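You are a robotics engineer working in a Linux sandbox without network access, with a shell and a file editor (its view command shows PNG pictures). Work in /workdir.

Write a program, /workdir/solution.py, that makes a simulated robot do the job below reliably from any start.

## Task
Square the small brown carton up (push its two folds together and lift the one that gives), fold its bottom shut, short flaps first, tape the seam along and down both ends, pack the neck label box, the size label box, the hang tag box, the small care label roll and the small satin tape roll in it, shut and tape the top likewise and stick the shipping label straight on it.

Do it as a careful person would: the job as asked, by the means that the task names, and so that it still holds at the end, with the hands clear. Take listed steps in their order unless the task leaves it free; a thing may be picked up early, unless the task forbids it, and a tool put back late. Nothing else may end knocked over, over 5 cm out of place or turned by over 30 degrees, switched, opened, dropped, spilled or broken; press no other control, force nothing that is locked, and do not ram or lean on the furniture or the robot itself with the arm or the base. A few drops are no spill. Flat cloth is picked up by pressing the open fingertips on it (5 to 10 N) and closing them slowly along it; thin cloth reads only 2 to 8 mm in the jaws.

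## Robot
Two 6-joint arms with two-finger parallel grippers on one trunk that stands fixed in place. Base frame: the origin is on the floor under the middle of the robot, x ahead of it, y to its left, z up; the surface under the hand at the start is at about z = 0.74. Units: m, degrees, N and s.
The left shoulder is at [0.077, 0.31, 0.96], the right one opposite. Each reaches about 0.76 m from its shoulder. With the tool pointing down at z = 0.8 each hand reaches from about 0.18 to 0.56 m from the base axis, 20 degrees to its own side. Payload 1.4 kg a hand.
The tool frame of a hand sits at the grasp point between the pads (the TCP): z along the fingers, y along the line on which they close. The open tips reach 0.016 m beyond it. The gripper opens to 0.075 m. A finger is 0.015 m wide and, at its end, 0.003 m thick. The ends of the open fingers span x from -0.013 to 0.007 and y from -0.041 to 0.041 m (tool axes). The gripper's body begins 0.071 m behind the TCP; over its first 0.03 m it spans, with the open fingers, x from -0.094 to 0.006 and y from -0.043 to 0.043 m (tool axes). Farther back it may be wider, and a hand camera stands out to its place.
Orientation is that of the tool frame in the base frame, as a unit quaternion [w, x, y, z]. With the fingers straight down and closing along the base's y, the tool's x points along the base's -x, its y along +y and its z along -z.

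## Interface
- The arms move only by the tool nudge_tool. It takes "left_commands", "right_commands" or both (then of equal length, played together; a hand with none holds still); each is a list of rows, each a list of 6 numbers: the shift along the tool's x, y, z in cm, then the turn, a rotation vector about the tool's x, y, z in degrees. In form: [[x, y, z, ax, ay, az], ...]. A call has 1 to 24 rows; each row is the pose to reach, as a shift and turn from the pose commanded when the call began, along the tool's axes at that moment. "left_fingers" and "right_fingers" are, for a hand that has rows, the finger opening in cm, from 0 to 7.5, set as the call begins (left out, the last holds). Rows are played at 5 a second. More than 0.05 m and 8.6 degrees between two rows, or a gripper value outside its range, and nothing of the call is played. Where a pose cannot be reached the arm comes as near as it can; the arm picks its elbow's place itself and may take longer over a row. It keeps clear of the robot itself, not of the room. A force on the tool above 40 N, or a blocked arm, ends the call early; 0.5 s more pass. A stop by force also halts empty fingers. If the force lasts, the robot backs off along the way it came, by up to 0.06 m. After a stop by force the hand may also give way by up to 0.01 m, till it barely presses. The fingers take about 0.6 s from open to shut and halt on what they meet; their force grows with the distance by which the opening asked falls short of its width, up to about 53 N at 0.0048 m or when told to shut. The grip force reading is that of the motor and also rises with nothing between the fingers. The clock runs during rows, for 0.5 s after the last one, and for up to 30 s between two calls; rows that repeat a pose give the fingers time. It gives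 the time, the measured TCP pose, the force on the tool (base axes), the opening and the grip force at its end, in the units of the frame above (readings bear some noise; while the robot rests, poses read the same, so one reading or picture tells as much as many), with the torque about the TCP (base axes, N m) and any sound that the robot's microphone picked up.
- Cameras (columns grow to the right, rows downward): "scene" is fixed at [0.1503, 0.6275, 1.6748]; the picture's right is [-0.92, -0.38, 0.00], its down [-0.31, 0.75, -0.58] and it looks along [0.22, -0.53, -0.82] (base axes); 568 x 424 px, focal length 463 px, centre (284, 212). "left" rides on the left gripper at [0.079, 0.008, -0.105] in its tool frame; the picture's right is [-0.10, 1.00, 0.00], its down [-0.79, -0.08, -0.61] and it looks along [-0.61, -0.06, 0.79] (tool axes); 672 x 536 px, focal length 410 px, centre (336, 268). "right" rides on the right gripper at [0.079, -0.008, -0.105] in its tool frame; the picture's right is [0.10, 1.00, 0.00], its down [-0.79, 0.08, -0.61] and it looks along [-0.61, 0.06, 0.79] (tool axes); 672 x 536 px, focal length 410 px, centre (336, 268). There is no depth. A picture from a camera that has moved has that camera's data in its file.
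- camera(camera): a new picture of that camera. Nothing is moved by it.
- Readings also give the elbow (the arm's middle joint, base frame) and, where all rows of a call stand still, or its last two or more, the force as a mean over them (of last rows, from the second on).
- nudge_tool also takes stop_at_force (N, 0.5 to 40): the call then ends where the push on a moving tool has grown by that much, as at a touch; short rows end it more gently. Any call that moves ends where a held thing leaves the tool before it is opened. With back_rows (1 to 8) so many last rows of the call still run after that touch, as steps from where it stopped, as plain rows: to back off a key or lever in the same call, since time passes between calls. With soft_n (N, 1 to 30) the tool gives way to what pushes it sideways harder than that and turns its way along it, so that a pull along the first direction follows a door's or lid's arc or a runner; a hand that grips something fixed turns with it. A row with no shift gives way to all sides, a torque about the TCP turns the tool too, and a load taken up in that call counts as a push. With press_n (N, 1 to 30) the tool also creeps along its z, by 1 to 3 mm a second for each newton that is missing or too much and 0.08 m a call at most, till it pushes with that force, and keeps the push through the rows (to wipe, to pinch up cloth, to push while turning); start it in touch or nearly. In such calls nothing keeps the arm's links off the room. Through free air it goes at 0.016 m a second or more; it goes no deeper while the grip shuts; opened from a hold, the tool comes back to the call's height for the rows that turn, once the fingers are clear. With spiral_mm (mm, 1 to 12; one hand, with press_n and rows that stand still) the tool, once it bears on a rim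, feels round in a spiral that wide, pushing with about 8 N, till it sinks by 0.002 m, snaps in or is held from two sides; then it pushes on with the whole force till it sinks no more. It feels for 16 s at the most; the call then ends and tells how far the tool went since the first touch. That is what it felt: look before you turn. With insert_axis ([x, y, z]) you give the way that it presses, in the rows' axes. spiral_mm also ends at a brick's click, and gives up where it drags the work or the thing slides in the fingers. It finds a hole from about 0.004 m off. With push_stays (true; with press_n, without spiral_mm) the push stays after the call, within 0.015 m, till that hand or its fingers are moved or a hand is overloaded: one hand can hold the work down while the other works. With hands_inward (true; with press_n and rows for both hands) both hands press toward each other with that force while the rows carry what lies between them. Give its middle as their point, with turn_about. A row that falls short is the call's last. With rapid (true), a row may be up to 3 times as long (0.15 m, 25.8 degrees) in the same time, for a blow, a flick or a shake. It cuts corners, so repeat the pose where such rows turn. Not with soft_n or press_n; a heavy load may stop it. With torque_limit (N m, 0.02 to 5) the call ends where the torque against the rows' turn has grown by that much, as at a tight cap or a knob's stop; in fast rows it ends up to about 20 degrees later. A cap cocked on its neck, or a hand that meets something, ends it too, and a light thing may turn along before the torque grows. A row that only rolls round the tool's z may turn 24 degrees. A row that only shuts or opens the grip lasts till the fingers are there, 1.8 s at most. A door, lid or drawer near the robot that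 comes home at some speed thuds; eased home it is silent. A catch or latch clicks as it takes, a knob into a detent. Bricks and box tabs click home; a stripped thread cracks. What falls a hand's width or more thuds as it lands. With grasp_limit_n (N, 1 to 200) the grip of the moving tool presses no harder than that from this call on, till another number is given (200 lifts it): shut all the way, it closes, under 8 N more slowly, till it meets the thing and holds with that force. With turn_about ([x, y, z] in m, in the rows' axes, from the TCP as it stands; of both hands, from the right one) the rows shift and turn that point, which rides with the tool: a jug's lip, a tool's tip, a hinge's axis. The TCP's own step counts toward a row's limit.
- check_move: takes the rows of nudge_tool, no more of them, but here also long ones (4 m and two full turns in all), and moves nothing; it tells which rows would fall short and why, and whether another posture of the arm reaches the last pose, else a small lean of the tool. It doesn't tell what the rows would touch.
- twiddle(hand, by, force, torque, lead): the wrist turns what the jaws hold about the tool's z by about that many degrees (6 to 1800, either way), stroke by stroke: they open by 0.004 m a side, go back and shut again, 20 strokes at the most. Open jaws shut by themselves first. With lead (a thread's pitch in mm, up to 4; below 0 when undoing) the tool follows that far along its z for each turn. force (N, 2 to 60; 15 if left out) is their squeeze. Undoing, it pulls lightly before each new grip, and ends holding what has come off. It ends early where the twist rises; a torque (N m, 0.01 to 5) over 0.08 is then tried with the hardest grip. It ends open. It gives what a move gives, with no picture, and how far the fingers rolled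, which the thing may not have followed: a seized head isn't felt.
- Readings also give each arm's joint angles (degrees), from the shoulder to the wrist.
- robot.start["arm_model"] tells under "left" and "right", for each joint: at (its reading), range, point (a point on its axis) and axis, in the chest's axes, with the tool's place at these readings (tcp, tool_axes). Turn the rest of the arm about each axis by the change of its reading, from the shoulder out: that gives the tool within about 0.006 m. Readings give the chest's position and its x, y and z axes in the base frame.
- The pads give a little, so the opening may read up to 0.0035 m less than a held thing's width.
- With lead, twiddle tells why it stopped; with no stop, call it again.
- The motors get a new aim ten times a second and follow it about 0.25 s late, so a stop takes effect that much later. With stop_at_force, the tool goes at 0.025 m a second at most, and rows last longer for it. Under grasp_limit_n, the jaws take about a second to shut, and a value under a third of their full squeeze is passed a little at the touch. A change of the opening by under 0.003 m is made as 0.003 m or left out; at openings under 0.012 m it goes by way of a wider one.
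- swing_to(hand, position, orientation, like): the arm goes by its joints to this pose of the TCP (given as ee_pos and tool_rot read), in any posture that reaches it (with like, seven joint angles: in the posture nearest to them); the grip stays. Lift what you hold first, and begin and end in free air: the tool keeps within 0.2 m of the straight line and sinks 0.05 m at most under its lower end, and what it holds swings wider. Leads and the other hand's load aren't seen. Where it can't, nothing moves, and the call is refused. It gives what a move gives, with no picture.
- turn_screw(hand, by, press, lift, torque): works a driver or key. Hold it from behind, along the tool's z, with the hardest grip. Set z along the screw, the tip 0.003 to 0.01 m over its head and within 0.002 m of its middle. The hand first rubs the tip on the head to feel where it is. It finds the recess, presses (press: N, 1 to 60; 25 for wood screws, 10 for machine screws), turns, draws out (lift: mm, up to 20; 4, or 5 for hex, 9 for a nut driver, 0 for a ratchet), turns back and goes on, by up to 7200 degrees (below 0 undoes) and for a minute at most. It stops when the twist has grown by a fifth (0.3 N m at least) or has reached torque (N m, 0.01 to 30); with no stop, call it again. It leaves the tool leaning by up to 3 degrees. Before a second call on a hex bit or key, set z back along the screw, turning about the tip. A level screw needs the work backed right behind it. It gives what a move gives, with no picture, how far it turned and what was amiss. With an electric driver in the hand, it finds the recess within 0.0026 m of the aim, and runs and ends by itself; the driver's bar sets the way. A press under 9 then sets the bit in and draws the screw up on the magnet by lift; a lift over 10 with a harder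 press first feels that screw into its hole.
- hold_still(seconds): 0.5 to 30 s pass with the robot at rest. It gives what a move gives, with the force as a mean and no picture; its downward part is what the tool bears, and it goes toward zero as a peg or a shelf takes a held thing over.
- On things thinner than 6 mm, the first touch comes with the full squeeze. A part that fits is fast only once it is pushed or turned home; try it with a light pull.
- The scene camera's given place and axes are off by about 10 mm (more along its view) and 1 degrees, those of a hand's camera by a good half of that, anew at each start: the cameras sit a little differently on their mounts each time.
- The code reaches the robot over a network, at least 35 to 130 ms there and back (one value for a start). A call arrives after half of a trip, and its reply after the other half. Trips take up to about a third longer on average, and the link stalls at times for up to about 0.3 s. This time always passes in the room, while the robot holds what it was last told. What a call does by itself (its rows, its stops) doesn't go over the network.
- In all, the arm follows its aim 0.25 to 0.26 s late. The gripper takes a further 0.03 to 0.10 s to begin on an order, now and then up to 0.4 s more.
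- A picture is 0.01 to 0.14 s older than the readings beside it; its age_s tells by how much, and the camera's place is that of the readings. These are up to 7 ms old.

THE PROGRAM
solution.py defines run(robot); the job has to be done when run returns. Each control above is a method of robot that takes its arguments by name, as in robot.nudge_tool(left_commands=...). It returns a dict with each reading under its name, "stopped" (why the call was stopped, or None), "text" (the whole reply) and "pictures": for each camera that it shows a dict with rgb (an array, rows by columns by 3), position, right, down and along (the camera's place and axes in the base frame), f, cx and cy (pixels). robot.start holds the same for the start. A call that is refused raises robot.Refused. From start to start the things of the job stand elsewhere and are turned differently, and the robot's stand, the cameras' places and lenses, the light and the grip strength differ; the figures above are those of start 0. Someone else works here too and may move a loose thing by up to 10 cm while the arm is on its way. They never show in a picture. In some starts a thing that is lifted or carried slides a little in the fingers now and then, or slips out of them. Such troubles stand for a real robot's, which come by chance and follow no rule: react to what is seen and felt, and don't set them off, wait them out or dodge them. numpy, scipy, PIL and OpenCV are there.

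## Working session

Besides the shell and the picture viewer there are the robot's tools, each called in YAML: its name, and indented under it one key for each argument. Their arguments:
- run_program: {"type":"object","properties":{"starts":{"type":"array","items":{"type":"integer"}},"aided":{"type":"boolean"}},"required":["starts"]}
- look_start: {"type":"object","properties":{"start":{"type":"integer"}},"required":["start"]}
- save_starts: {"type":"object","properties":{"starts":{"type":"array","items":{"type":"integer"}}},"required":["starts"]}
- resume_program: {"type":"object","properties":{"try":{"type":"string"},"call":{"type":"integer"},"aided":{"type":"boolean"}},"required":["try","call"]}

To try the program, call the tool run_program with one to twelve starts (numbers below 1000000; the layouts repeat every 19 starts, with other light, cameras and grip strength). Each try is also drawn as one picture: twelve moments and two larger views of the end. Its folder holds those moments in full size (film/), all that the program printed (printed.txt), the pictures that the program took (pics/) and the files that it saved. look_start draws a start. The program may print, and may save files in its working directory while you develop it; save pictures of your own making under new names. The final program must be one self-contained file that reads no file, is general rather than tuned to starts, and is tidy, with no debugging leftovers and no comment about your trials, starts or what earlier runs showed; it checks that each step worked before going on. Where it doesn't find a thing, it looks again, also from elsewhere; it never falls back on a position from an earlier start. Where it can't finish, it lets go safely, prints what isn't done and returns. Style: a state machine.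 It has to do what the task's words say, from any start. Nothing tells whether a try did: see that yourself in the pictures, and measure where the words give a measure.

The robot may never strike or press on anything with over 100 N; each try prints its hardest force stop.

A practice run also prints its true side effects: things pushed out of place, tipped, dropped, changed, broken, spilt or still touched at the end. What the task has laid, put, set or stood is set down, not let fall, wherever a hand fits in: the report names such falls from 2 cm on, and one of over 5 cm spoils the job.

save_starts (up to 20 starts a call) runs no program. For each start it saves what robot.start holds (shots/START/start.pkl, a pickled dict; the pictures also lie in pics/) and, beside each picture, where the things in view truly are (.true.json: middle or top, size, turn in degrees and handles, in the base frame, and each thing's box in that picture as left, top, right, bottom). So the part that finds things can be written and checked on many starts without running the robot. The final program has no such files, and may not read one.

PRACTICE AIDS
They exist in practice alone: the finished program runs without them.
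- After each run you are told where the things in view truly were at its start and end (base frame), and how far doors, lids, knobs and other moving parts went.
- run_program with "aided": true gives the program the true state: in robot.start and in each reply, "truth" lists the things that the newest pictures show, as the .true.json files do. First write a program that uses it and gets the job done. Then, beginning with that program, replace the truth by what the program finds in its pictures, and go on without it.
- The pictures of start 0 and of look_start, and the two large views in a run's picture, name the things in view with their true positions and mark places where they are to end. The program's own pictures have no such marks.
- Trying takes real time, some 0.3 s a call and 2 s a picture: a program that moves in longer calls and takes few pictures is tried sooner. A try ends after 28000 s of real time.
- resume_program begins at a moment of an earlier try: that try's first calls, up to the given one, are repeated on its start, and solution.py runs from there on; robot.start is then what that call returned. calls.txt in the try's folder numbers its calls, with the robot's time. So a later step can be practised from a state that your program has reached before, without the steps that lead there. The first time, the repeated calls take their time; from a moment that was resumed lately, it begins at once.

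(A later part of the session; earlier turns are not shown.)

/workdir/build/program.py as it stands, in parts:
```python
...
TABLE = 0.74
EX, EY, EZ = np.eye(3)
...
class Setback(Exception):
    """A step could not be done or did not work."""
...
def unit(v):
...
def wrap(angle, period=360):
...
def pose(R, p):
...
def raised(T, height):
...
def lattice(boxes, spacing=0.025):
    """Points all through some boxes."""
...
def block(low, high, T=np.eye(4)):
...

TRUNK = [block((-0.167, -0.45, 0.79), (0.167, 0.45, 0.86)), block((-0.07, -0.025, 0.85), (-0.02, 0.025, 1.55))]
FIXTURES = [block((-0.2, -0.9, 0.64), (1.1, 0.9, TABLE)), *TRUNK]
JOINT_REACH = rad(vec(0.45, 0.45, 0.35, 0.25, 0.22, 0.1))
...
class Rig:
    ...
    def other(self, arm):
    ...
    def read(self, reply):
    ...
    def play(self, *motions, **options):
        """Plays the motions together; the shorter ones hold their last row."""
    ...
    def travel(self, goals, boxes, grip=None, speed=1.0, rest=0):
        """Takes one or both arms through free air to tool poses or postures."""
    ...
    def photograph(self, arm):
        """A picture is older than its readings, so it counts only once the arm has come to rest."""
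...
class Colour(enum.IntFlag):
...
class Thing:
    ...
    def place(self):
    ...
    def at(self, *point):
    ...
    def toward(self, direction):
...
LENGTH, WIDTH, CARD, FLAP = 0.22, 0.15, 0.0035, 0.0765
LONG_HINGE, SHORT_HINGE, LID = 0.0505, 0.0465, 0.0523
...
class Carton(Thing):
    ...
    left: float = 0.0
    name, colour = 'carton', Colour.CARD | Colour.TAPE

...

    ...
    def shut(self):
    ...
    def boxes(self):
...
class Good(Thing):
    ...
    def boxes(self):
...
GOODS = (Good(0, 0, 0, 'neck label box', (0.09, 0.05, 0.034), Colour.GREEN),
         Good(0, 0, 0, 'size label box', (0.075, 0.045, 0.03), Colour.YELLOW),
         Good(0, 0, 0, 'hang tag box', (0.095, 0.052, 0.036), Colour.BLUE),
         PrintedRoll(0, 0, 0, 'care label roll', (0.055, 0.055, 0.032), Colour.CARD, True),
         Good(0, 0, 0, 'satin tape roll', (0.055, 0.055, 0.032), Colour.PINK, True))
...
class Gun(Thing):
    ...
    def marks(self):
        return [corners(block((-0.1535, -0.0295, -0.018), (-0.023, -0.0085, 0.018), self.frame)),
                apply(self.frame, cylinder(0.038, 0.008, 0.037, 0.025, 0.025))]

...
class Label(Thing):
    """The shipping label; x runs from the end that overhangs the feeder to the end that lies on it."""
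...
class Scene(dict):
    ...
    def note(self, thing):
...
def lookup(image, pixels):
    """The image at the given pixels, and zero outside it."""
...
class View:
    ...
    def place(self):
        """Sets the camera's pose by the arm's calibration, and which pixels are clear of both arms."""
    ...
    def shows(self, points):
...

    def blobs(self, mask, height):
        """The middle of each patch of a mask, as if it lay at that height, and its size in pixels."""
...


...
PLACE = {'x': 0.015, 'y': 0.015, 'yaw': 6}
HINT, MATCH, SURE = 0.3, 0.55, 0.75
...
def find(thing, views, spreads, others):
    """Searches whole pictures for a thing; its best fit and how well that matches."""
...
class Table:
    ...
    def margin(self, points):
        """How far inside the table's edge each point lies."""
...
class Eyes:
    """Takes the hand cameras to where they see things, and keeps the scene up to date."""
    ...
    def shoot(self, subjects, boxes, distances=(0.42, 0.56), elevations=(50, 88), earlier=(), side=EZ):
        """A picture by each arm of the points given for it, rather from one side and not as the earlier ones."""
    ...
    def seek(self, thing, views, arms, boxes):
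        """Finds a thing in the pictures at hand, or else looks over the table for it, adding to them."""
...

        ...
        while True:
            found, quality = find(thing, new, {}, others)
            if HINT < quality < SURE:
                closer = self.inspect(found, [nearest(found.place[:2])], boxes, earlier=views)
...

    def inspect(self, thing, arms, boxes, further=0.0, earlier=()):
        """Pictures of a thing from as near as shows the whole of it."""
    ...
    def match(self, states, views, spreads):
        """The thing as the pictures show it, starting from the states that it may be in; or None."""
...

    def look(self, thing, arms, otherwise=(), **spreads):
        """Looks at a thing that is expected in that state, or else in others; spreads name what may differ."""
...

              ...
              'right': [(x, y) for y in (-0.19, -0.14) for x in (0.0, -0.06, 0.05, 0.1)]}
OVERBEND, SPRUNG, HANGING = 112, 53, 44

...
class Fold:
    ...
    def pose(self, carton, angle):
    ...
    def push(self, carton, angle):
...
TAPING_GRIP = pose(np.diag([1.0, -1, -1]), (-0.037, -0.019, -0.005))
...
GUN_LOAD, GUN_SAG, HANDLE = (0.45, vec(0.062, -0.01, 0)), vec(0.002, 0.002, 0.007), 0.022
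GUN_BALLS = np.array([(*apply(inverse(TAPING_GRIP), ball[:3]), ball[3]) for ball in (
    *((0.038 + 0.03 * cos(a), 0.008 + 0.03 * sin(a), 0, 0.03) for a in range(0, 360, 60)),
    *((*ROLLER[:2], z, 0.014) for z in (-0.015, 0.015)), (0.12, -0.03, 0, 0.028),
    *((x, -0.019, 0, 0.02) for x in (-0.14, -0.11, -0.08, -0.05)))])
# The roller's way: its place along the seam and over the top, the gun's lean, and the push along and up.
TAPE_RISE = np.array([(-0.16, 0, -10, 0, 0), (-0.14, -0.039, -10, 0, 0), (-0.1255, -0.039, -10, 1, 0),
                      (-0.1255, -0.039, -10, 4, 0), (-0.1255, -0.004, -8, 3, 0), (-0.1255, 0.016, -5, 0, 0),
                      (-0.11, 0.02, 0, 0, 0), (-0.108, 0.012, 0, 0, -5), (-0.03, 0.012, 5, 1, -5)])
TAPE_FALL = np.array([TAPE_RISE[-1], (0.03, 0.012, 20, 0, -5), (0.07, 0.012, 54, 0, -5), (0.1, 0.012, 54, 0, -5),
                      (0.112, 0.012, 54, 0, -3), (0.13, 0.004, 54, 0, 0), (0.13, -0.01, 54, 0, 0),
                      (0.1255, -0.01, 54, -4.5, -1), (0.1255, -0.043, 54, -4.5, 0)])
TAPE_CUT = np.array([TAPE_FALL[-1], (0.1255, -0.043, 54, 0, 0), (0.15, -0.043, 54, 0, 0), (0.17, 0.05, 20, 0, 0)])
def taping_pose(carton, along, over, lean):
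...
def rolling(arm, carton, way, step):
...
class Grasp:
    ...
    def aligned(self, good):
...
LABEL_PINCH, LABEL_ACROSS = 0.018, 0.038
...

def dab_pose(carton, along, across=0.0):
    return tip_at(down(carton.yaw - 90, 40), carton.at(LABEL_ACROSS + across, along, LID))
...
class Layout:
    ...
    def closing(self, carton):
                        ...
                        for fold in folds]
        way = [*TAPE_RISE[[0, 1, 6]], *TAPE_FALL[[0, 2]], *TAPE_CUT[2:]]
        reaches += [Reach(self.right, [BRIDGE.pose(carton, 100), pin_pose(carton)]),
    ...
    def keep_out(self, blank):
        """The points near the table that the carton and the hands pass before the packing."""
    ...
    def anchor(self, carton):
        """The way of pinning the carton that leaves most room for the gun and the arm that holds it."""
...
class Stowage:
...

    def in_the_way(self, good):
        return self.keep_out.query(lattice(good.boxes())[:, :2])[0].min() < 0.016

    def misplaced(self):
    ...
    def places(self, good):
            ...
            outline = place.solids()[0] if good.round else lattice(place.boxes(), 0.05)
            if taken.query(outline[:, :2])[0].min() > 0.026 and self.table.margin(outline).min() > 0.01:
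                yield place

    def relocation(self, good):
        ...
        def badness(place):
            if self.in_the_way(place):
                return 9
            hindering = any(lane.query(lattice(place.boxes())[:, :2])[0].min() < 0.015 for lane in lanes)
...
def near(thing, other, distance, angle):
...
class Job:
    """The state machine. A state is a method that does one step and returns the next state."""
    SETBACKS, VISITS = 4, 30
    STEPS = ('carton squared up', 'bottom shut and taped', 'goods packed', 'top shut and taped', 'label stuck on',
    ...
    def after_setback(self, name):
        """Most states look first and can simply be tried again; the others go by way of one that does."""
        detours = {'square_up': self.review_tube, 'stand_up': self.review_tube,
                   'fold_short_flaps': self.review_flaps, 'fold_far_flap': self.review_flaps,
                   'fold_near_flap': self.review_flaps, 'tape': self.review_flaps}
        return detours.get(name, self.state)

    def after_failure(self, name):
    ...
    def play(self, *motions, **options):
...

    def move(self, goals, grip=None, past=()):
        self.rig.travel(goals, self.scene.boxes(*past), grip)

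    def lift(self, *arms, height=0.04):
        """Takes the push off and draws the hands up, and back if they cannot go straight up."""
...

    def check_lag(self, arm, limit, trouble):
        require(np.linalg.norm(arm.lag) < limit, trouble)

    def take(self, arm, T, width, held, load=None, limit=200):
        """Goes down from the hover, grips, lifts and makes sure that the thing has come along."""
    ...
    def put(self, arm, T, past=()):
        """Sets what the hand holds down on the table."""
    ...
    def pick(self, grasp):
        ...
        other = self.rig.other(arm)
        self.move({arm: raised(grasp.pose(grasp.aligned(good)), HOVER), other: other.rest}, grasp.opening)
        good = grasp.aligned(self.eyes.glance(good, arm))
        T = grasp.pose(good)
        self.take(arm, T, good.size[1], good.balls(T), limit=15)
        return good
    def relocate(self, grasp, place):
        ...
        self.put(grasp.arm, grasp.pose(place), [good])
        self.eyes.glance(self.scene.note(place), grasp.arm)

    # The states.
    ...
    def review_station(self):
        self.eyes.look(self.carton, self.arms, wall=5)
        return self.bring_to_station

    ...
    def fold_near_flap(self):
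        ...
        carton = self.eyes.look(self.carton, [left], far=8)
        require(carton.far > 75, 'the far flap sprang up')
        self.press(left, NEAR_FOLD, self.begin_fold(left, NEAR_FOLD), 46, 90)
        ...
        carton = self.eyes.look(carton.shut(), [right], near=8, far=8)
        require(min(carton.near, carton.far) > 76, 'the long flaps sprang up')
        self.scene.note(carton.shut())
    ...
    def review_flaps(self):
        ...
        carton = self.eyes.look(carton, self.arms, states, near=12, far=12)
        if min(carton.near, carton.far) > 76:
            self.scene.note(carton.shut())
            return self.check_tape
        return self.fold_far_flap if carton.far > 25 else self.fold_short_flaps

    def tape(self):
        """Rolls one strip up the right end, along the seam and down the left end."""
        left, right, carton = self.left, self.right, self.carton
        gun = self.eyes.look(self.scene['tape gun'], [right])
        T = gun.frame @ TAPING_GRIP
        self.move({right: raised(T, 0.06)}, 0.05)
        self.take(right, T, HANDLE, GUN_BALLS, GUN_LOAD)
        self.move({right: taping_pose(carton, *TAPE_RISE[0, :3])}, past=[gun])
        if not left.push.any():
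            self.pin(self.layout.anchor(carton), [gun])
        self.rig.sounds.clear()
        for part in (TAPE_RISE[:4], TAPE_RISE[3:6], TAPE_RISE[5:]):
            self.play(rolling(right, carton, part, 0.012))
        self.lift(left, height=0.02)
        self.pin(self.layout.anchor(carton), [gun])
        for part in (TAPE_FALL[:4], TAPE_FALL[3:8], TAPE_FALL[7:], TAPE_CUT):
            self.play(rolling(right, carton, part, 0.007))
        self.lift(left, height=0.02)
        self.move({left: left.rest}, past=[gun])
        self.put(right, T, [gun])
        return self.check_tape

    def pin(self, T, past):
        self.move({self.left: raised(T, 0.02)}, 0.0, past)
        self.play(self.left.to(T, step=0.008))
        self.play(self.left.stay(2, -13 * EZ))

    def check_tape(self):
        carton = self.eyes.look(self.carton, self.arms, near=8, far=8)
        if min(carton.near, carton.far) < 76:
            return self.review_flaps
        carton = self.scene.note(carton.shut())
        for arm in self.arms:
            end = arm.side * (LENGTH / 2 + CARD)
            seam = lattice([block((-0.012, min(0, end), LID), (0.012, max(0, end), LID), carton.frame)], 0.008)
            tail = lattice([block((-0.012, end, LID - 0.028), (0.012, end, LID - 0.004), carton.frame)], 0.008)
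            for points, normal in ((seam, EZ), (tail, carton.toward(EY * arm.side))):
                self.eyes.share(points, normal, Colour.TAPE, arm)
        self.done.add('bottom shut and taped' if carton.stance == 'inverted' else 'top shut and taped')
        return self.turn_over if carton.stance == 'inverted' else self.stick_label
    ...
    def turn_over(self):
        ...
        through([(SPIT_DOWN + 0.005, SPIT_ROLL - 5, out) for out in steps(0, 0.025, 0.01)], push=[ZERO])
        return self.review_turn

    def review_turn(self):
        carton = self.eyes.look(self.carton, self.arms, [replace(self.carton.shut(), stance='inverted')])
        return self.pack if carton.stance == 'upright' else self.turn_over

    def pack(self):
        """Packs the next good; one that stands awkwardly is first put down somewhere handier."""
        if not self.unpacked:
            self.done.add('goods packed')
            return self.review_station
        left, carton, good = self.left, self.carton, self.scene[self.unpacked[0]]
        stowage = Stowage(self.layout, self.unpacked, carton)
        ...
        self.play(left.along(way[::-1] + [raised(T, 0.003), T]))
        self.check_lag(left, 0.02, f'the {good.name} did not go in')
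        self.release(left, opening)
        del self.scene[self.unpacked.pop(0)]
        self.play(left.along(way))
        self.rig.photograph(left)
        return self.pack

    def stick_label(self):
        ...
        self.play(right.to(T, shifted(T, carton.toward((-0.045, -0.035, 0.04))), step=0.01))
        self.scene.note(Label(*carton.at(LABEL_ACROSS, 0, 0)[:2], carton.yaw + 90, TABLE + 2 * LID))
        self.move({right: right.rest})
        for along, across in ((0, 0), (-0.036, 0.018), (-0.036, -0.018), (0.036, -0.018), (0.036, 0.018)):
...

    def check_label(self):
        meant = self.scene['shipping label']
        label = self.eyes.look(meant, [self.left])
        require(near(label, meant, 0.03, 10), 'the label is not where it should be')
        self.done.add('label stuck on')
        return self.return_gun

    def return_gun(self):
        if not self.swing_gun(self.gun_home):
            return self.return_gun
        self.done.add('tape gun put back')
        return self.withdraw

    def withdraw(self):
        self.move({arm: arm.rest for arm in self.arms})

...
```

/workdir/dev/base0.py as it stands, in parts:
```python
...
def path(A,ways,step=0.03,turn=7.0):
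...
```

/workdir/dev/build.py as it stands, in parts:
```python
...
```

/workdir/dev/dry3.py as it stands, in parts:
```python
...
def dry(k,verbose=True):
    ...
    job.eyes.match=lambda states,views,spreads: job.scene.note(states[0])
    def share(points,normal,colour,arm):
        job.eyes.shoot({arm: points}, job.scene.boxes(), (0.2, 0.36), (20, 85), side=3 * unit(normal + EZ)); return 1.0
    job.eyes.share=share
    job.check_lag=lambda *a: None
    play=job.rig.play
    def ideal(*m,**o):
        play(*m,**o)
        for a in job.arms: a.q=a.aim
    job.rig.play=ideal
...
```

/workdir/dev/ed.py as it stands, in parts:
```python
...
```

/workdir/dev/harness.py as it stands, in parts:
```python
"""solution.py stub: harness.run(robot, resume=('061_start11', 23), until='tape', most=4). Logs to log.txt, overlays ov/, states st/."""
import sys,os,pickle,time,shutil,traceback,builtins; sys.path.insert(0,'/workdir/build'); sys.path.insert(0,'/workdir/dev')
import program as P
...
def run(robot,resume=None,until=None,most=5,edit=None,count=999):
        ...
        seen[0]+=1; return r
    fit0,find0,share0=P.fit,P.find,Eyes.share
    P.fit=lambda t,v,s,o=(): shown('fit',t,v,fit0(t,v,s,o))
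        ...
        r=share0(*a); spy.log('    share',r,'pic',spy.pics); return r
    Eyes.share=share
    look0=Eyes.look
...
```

View /workdir/tmp/m.png

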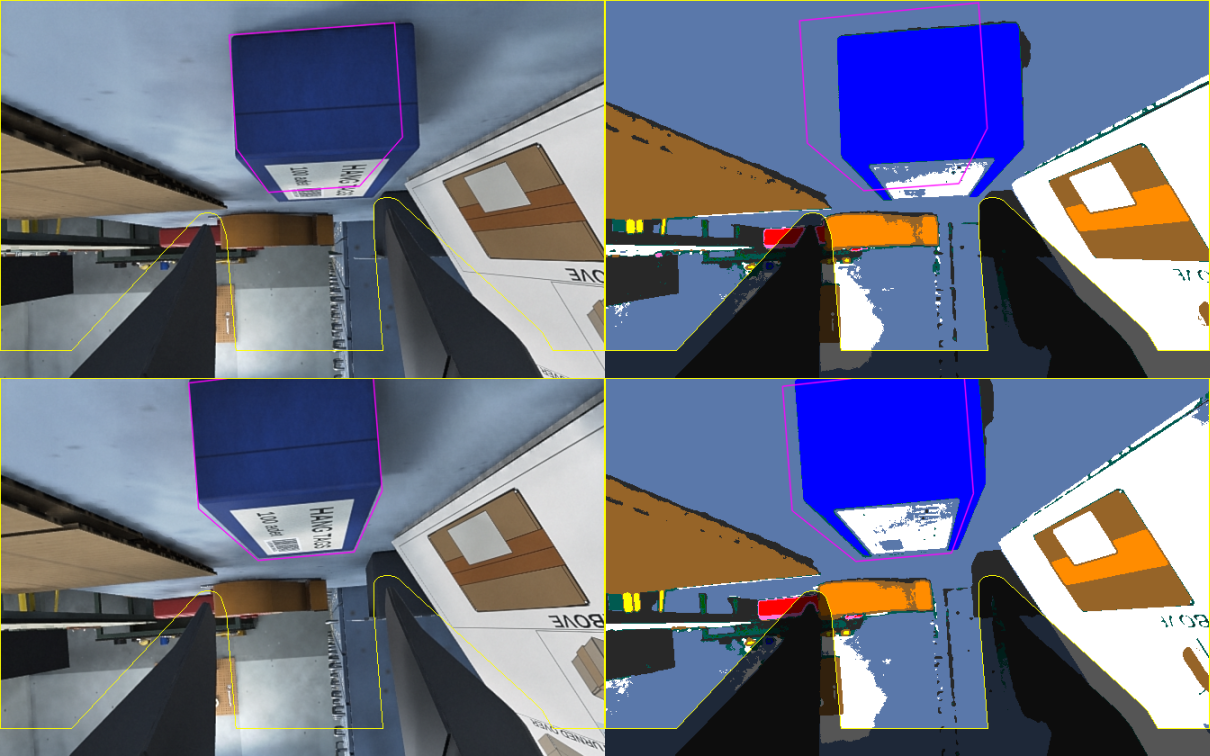

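```bash
cd /workdir; cat > tmp/e1.py <<'E'
import sys; sys.path.insert(0,'/workdir/dev')
from ed import *
sub('c',"""TRUNK = [block((-0.167, -0.45, 0.79), (0.167, 0.45, 0.86)), block((-0.07, -0.025, 0.85), (-0.02, 0.025, 1.55))]
""","""TRUNK = [block((-0.167, -0.45, 0.79), (0.167, 0.45, 0.86)), block((-0.07, -0.025, 0.85), (-0.02, 0.025, 1.55)),
         *(block((0.015, y - 0.045, 0.85), (0.105, y + 0.045, 0.98)) for y in (0.3, -0.3))]
""")
sub('e',"block((-0.1535, -0.0295, -0.018), (-0.023, -0.0085, 0.018), self.frame)),","block((-0.151, -0.03, -0.012), (-0.023, -0.008, 0.012), self.frame)),",
"    name, colour = 'carton', Colour.CARD | Colour.TAPE","    name, colour, other_colours = 'carton', Colour.CARD | Colour.TAPE, Colour.DARK")
between('h',"    def look(self, thing",None,'''    def sight(self, thing, arms, otherwise=(), **spreads):
        """A thing that is expected in that state, or else in others, or None; spreads name what may differ."""
        views = []
        self.scene.note(thing)
        for further in (0.0, 0.08):
            views += self.inspect(thing, arms, [], further, views)
            found = views and self.match([thing, *otherwise], views, {**PLACE, **spreads})
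            if found:
                return found
        return None

    def look(self, thing, arms, otherwise=(), **spreads):
        """Like sight, but a thing that is not where it was is searched for."""
        found = self.sight(thing, arms, otherwise, **spreads)
        if not found and isinstance(thing, Carton):
            raise Setback('the carton does not look as it should')
        return found or self.seek(thing, [], arms, [])

    def glance(self, good, arm):
        """A last look from where the hand hovers, in case the good has been moved meanwhile."""
        found = self.match([good], [self.rig.photograph(arm)], {**PLACE, 'base': 0.003})
        if found:
            self.scene.note(replace(found, base=TABLE))
        return found

    def taped(self, points, aside, normal, arm):
        """Whether the points on the carton are redder than the card aside of them, or glint; None if unseen."""
        for view in self.shoot({arm: points}, self.scene.boxes(), (0.2, 0.36), (20, 85), side=3 * unit(normal + EZ)):
            beside = np.vstack([points + aside, points - aside])
            facing = unit(view.camera[:3, 3] - points.mean(0)) @ normal > 0.2
            if facing and min(view.shows(points), view.shows(beside)) > 0.4:
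                red, green, blue = np.log(view.colours(points) / np.median(view.colours(beside), axis=0)).T
                return np.mean((red - green > 0.08) | (blue > 0.25)) > 0.8
        return None
''')
sub('h',"""            found, quality = find(thing, new, {}, others)
            if HINT""","""            found, quality = find(thing, new, {}, others) if new else (None, 0.0)
            if HINT""")
sub('f',"""    def blobs(self, mask, height):""","""    def colours(self, points):
        \"\"\"The colours of those of the points that it shows.\"\"\"
        pixels = self.pixels(points)
        columns, rows = np.rint(pixels[lookup(self.clear, pixels)]).astype(int).T
        return cv2.blur(self.rgb, (3, 3))[rows, columns] + 8.0

    def blobs(self, mask, height):""")
between('i',"TAPE_RISE = np.array","TAPE_FALL = np","""TAPE_START = np.array([(-0.16, 0, -10, 0, 0), (-0.14, -0.041, -10, 0, 0), (-0.1255, -0.041, -10, 1, 0)])
TAPE_CATCH = np.array([(-0.1255, -0.041, -10, 5, 0), (-0.1255, -0.03, -10, 5, 0)])
TAPE_RISE = np.array([TAPE_CATCH[-1], (-0.1255, -0.004, -8, 3.5, 0), (-0.1255, 0.016, -5, 0, 0),
                      (-0.11, 0.02, 0, 0, 0), (-0.108, 0.012, 0, 0, -5), (-0.03, 0.012, 5, 1, -5)])
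""")
sub('j',"way = [*TAPE_RISE[[0, 1, 6]], *TAPE_FALL","way = [*TAPE_START[:2], TAPE_RISE[3], *TAPE_FALL",
"""    def in_the_way(self, good):
        return self.keep_out.query(lattice(good.boxes())[:, :2])[0].min() < 0.016
""","""    def in_the_way(self, good, margin=0.012):
        return self.keep_out.query(lattice(good.boxes())[:, :2])[0].min() < margin
""",
"""            if self.in_the_way(place):
                return 9""","""            if self.in_the_way(place, 0.012 if place is good else 0.02):
                return 9""",
"""            if taken.query(outline[:, :2])[0].min() > 0.026 and self.table.margin(outline).min() > 0.01:
""","""            fresh = math.dist(spot, good.place[:2]) > 0.02 or abs(wrap(place.yaw - good.yaw, 180)) > 20
            if fresh and taken.query(outline[:, :2])[0].min() > 0.026 and self.table.margin(outline).min() > 0.01:
""")
sub('k',"SETBACKS, VISITS = 4, 30","SETBACKS, VISITS = 5, 30",
"""        detours = {'square_up': self.review_tube, 'stand_up': self.review_tube,
                   'fold_short_flaps': self.review_flaps, 'fold_far_flap': self.review_flaps,
                   'fold_near_flap': self.review_flaps, 'tape': self.review_flaps}
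        return detours.get(name, self.state)
""","""        detours = {self.review_tube: ('square_up', 'stand_up'), self.review_station: ('bring_to_station',),
                   self.review_flaps: ('fold_short_flaps', 'fold_far_flap', 'fold_near_flap', 'tape', 'check_tape'),
                   self.review_turn: ('turn_over', 'pack'), self.check_label: ('stick_label',)}
        return next((review for review, names in detours.items() if name in names), self.state)
""",
"""    def move(self, goals, grip=None, past=()):
        self.rig.travel(goals, self.scene.boxes(*past), grip)
""","""    def move(self, goals, grip=None, past=(), rest=0):
        self.rig.travel(goals, self.scene.boxes(*past), grip, rest=rest)
""",
"""    def check_lag(self, arm, limit, trouble):
        require(np.linalg.norm(arm.lag) < limit, trouble)

""","",
"""other: other.rest}, grasp.opening)
        good = grasp.aligned(self.eyes.glance(good, arm))
        T = grasp.pose(good)
""","""other: other.rest}, grasp.opening, rest=2)
        seen = self.eyes.glance(good, arm)
        if not seen:
            self.eyes.look(good, [arm])
        require(seen and near(seen, good, 0.03, 15), f'the {good.name} is not where it was')
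        good = grasp.aligned(seen)
        T = grasp.pose(good)
""",
"""        self.eyes.glance(self.scene.note(place), grasp.arm)
""","""        if not self.eyes.glance(self.scene.note(place), grasp.arm):
            self.eyes.look(place, [grasp.arm])
""",
"        self.eyes.look(self.carton, self.arms, wall=5)\n","        self.eyes.look(self.carton, self.arms, wall=6)\n",
"require(carton.far > 75, 'the far flap sprang up')","require(carton.far > SHUT, 'the far flap sprang up')",
"require(min(carton.near, carton.far) > 76, 'the long flaps sprang up')","require(min(carton.near, carton.far) > SHUT, 'the long flaps sprang up')",
"""        if min(carton.near, carton.far) > 76:
            self.scene.note(carton.shut())
            return self.check_tape
""","""        if min(carton.near, carton.far) > SHUT:
            self.scene.note(carton.shut())
            return self.tape
""",
"        self.check_lag(left, 0.02, f'the {good.name} did not go in')\n","""        require(np.linalg.norm(left.lag) < 0.02, f'the {good.name} did not go in')
        require(abs(left.width - good.size[1]) < 0.007, 'the thing slipped out')
""",
"""        self.rig.photograph(left)
        return self.pack
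""","""        return self.review_turn
""",
"""        if not self.unpacked:
            self.done.add('goods packed')
            return self.review_station
""","""        if not self.unpacked:
            self.done.add('goods packed')
            return self.bring_to_station
""")
between('k',"    def tape(self):","    def pin(self",'''    def tape(self):
        """Rolls one strip up the right end, along the seam and down the left end."""
        left, right, carton = self.left, self.right, self.carton
        gun = self.eyes.look(self.scene['tape gun'], [right])
        T = gun.frame @ TAPING_GRIP
        self.move({right: raised(T, 0.06)}, 0.05)
        self.take(right, T, HANDLE, GUN_BALLS, GUN_LOAD)
        self.move({right: taping_pose(carton, *TAPE_START[0, :3])}, past=[gun])
        if not left.push.any():
            self.pin(self.layout.anchor(carton), [gun])
        self.catch_tape()
        for part in (TAPE_RISE[:3], TAPE_RISE[2:]):
            self.play(rolling(right, carton, part, 0.012))
        self.lift(left, height=0.02)
        self.pin(self.layout.anchor(carton), [gun])
        for part in (TAPE_FALL[:4], TAPE_FALL[3:8], TAPE_FALL[7:]):
            self.play(rolling(right, carton, part, 0.007))
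        unbroken = 'snap' not in self.rig.sounds
        self.play(rolling(right, carton, TAPE_CUT, 0.007))
        self.lift(left, height=0.02)
        self.move({left: left.rest}, past=[gun])
        self.put(right, T, [gun])
        require(unbroken, 'the tape broke on the way')
        return self.check_tape

    def catch_tape(self):
        """Presses the roller on the right end and rolls it a little, harder each time, till the tape is heard."""
        way = TAPE_START
        self.rig.sounds.clear()
        for harder in (1.0, 1.2, 1.4):
            catch = TAPE_CATCH * (1, 1, 1, harder, 1)
            self.play(rolling(self.right, self.carton, [*way, catch[0]], 0.012))
            self.play(rolling(self.right, self.carton, catch, 0.003))
            if 'rip' in self.rig.sounds:
                return
            way = [catch[-1], *TAPE_START[1:]]
        print('the tape was not heard to catch')

''')
between('k',"    def check_tape(self):","        self.done.add('bottom shut",'''    def check_tape(self):
        carton = self.eyes.look(self.carton, self.arms)
        for arm in self.arms:
            end = arm.side * (LENGTH / 2 + CARD)
            seam = lattice([block((-0.008, min(0, end), LID), (0.008, max(0, end), LID), carton.frame)], 0.008)
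            tail = lattice([block((-0.008, end, LID - 0.028), (0.008, end, LID - 0.008), carton.frame)], 0.005)
            for points, normal in ((seam, EZ), (tail, carton.toward(EY * arm.side))):
                taped = self.eyes.taped(points, carton.toward(EX * 0.048), normal, arm)
                require(taped is None or taped, f'tape is missing toward the {arm.name} end')
''')
between('k',"    def review_turn(self):","    def pack(self):",'''    def review_turn(self):
        """Sees which way up the carton stands, and where."""
        otherwise = [] if len(self.unpacked) < len(GOODS) else [replace(self.carton.shut(), stance='inverted')]
        carton = self.eyes.look(self.carton, [self.right], otherwise)
        return self.pack if carton.stance == 'upright' else self.turn_over

''')
between('k',"    def check_label(self):","    def return_gun(self):",'''    def check_label(self):
        """The label is on the carton, or else still on its feeder."""
        meant = self.scene.note(stuck_label(self.eyes.look(self.carton, [self.left])))
        label = self.eyes.sight(meant, [self.left])
        if not label:
            label = self.eyes.sight(Label(*self.scene['label feeder'].place), [self.right])
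            require(label, 'the label is neither on the carton nor on its feeder')
            return self.stick_label
        if near(label, meant, 0.03, 10):
            self.done.add('label stuck on')
        else:
            print('the label has stuck askew')
        return self.return_gun

''')
sub('k',"        self.scene.note(Label(*carton.at(LABEL_ACROSS, 0, 0)[:2], carton.yaw + 90, TABLE + 2 * LID))\n","        self.scene.note(stuck_label(carton))\n")
sub('i',"def dab_pose(","""def stuck_label(carton):
    x, y, z = carton.at(LABEL_ACROSS, 0, LID)
    return Label(x, y, carton.yaw + 90, z)


def dab_pose(""","OVERBEND, SPRUNG, HANGING = 112, 53, 44","OVERBEND, SPRUNG, HANGING, SHUT = 112, 53, 44, 64")
E
python tmp/e1.py; python dev/build.py
python - <<'E'
s=open('/workdir/dev/harness.py').read()
s=s.replace("fit0,find0,share0=P.fit,P.find,Eyes.share","fit0,find0,share0=P.fit,P.find,Eyes.taped").replace("Eyes.share=share","Eyes.taped=share")
open('/workdir/dev/harness.py','w').write(s)
s=open('/workdir/dev/dry3.py').read()
s=s.replace("def share(points,normal,colour,arm):","def share(points,aside,normal,arm):").replace("job.eyes.share=share","job.eyes.taped=share").replace("    job.check_lag=lambda *a: None\n","")
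s=s.replace("        play(*m,**o)\n","        play(*m,**o); job.rig.sounds.append('rip')\n")
open('/workdir/dev/dry3.py','w').write(s)
E
for k in 0 3 7; do cp runs/063_start$k/scene.pkl tmp/scene$k.pkl; done
(timeout 550 python dev/dry3.py 11 0 3 7 -q > tmp/d1.txt 2>&1 &  timeout 550 python dev/dry3.py 1 5 6 8 -q > tmp/d2.txt 2>&1; wait); cat tmp/d1.txt tmp/d2.txt
```

```text
2536 lines; longest 121
11 blank [ 0.42 -0.01 -3.  ] bottom [ 0.41  0.   43.  ] spit [0.39 0.01 0.  ] top [ 0.43 -0.02 43.  ] gun [  0.379  -0.491 -11.78 ] -> [ 0.35  -0.5   41.408]
11 time 807 calls 354 pics 63 done 6
0 blank [ 0.44 -0.01 -3.  ] bottom [ 0.41  0.   43.  ] spit [0.39 0.01 0.  ] top [ 0.43 -0.02 43.  ] gun [  0.551  -0.57  -13.878] -> [ 0.5   -0.55  46.396]
0 time 797 calls 347 pics 63 done 6
3 blank [ 0.42 -0.01 -3.  ] bottom [ 0.41  0.   43.  ] spit [0.39 0.01 0.  ] top [ 0.43 -0.02 43.  ] gun [ 0.431 -0.48   0.108] -> [ 0.375 -0.525 40.462]
3 time 770 calls 333 pics 59 done 6
7 blank [ 0.42 -0.01 -3.  ] bottom [ 0.41  0.   43.  ] spit [0.39 0.01 0.  ] top [ 0.43 -0.02 43.  ] gun [ 0.429 -0.446  9.765] -> [ 0.425 -0.475 50.385]
7 time 774 calls 338 pics 61 done 6
1 blank [ 0.42 -0.01 -3.  ] bottom [ 0.41  0.   43.  ] spit [0.39 0.01 0.  ] top [ 0.43 -0.02 43.  ] gun [ -0.008  -0.615 -65.73 ] -> [ 0.15  -0.675 -0.504]
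stick_label: the right hand cannot reach a pose
1 time 849 calls 365 pics 71 done 6
5 blank [ 0.44 -0.01 -3.  ] bottom [ 0.41  0.   43.  ] spit [0.41 0.01 0.  ] top [ 0.43 -0.02 43.  ] gun [  0.483  -0.609 -12.786] -> [ 0.45  -0.625 36.194]
5 time 806 calls 349 pics 63 done 6
6 blank [ 0.36 -0.03 -3.  ] bottom [ 0.41  0.   43.  ] spit [0.35 0.01 0.  ] top [ 0.43  0.   43.  ] gun [ 0.332 -0.423 -8.978] -> [ 0.325 -0.475 42.56 ]
6 time 734 calls 317 pics 57 done 6
8 blank [ 0.48 -0.01 -3.  ] bottom [ 0.43 -0.02 43.  ] spit [0.45 0.01 0.  ] top [ 0.45 -0.02 43.  ] gun [ 0.58  -0.51   5.932] -> [ 0.525 -0.5   52.727]
8 time 816 calls 356 pics 65 done 6
```

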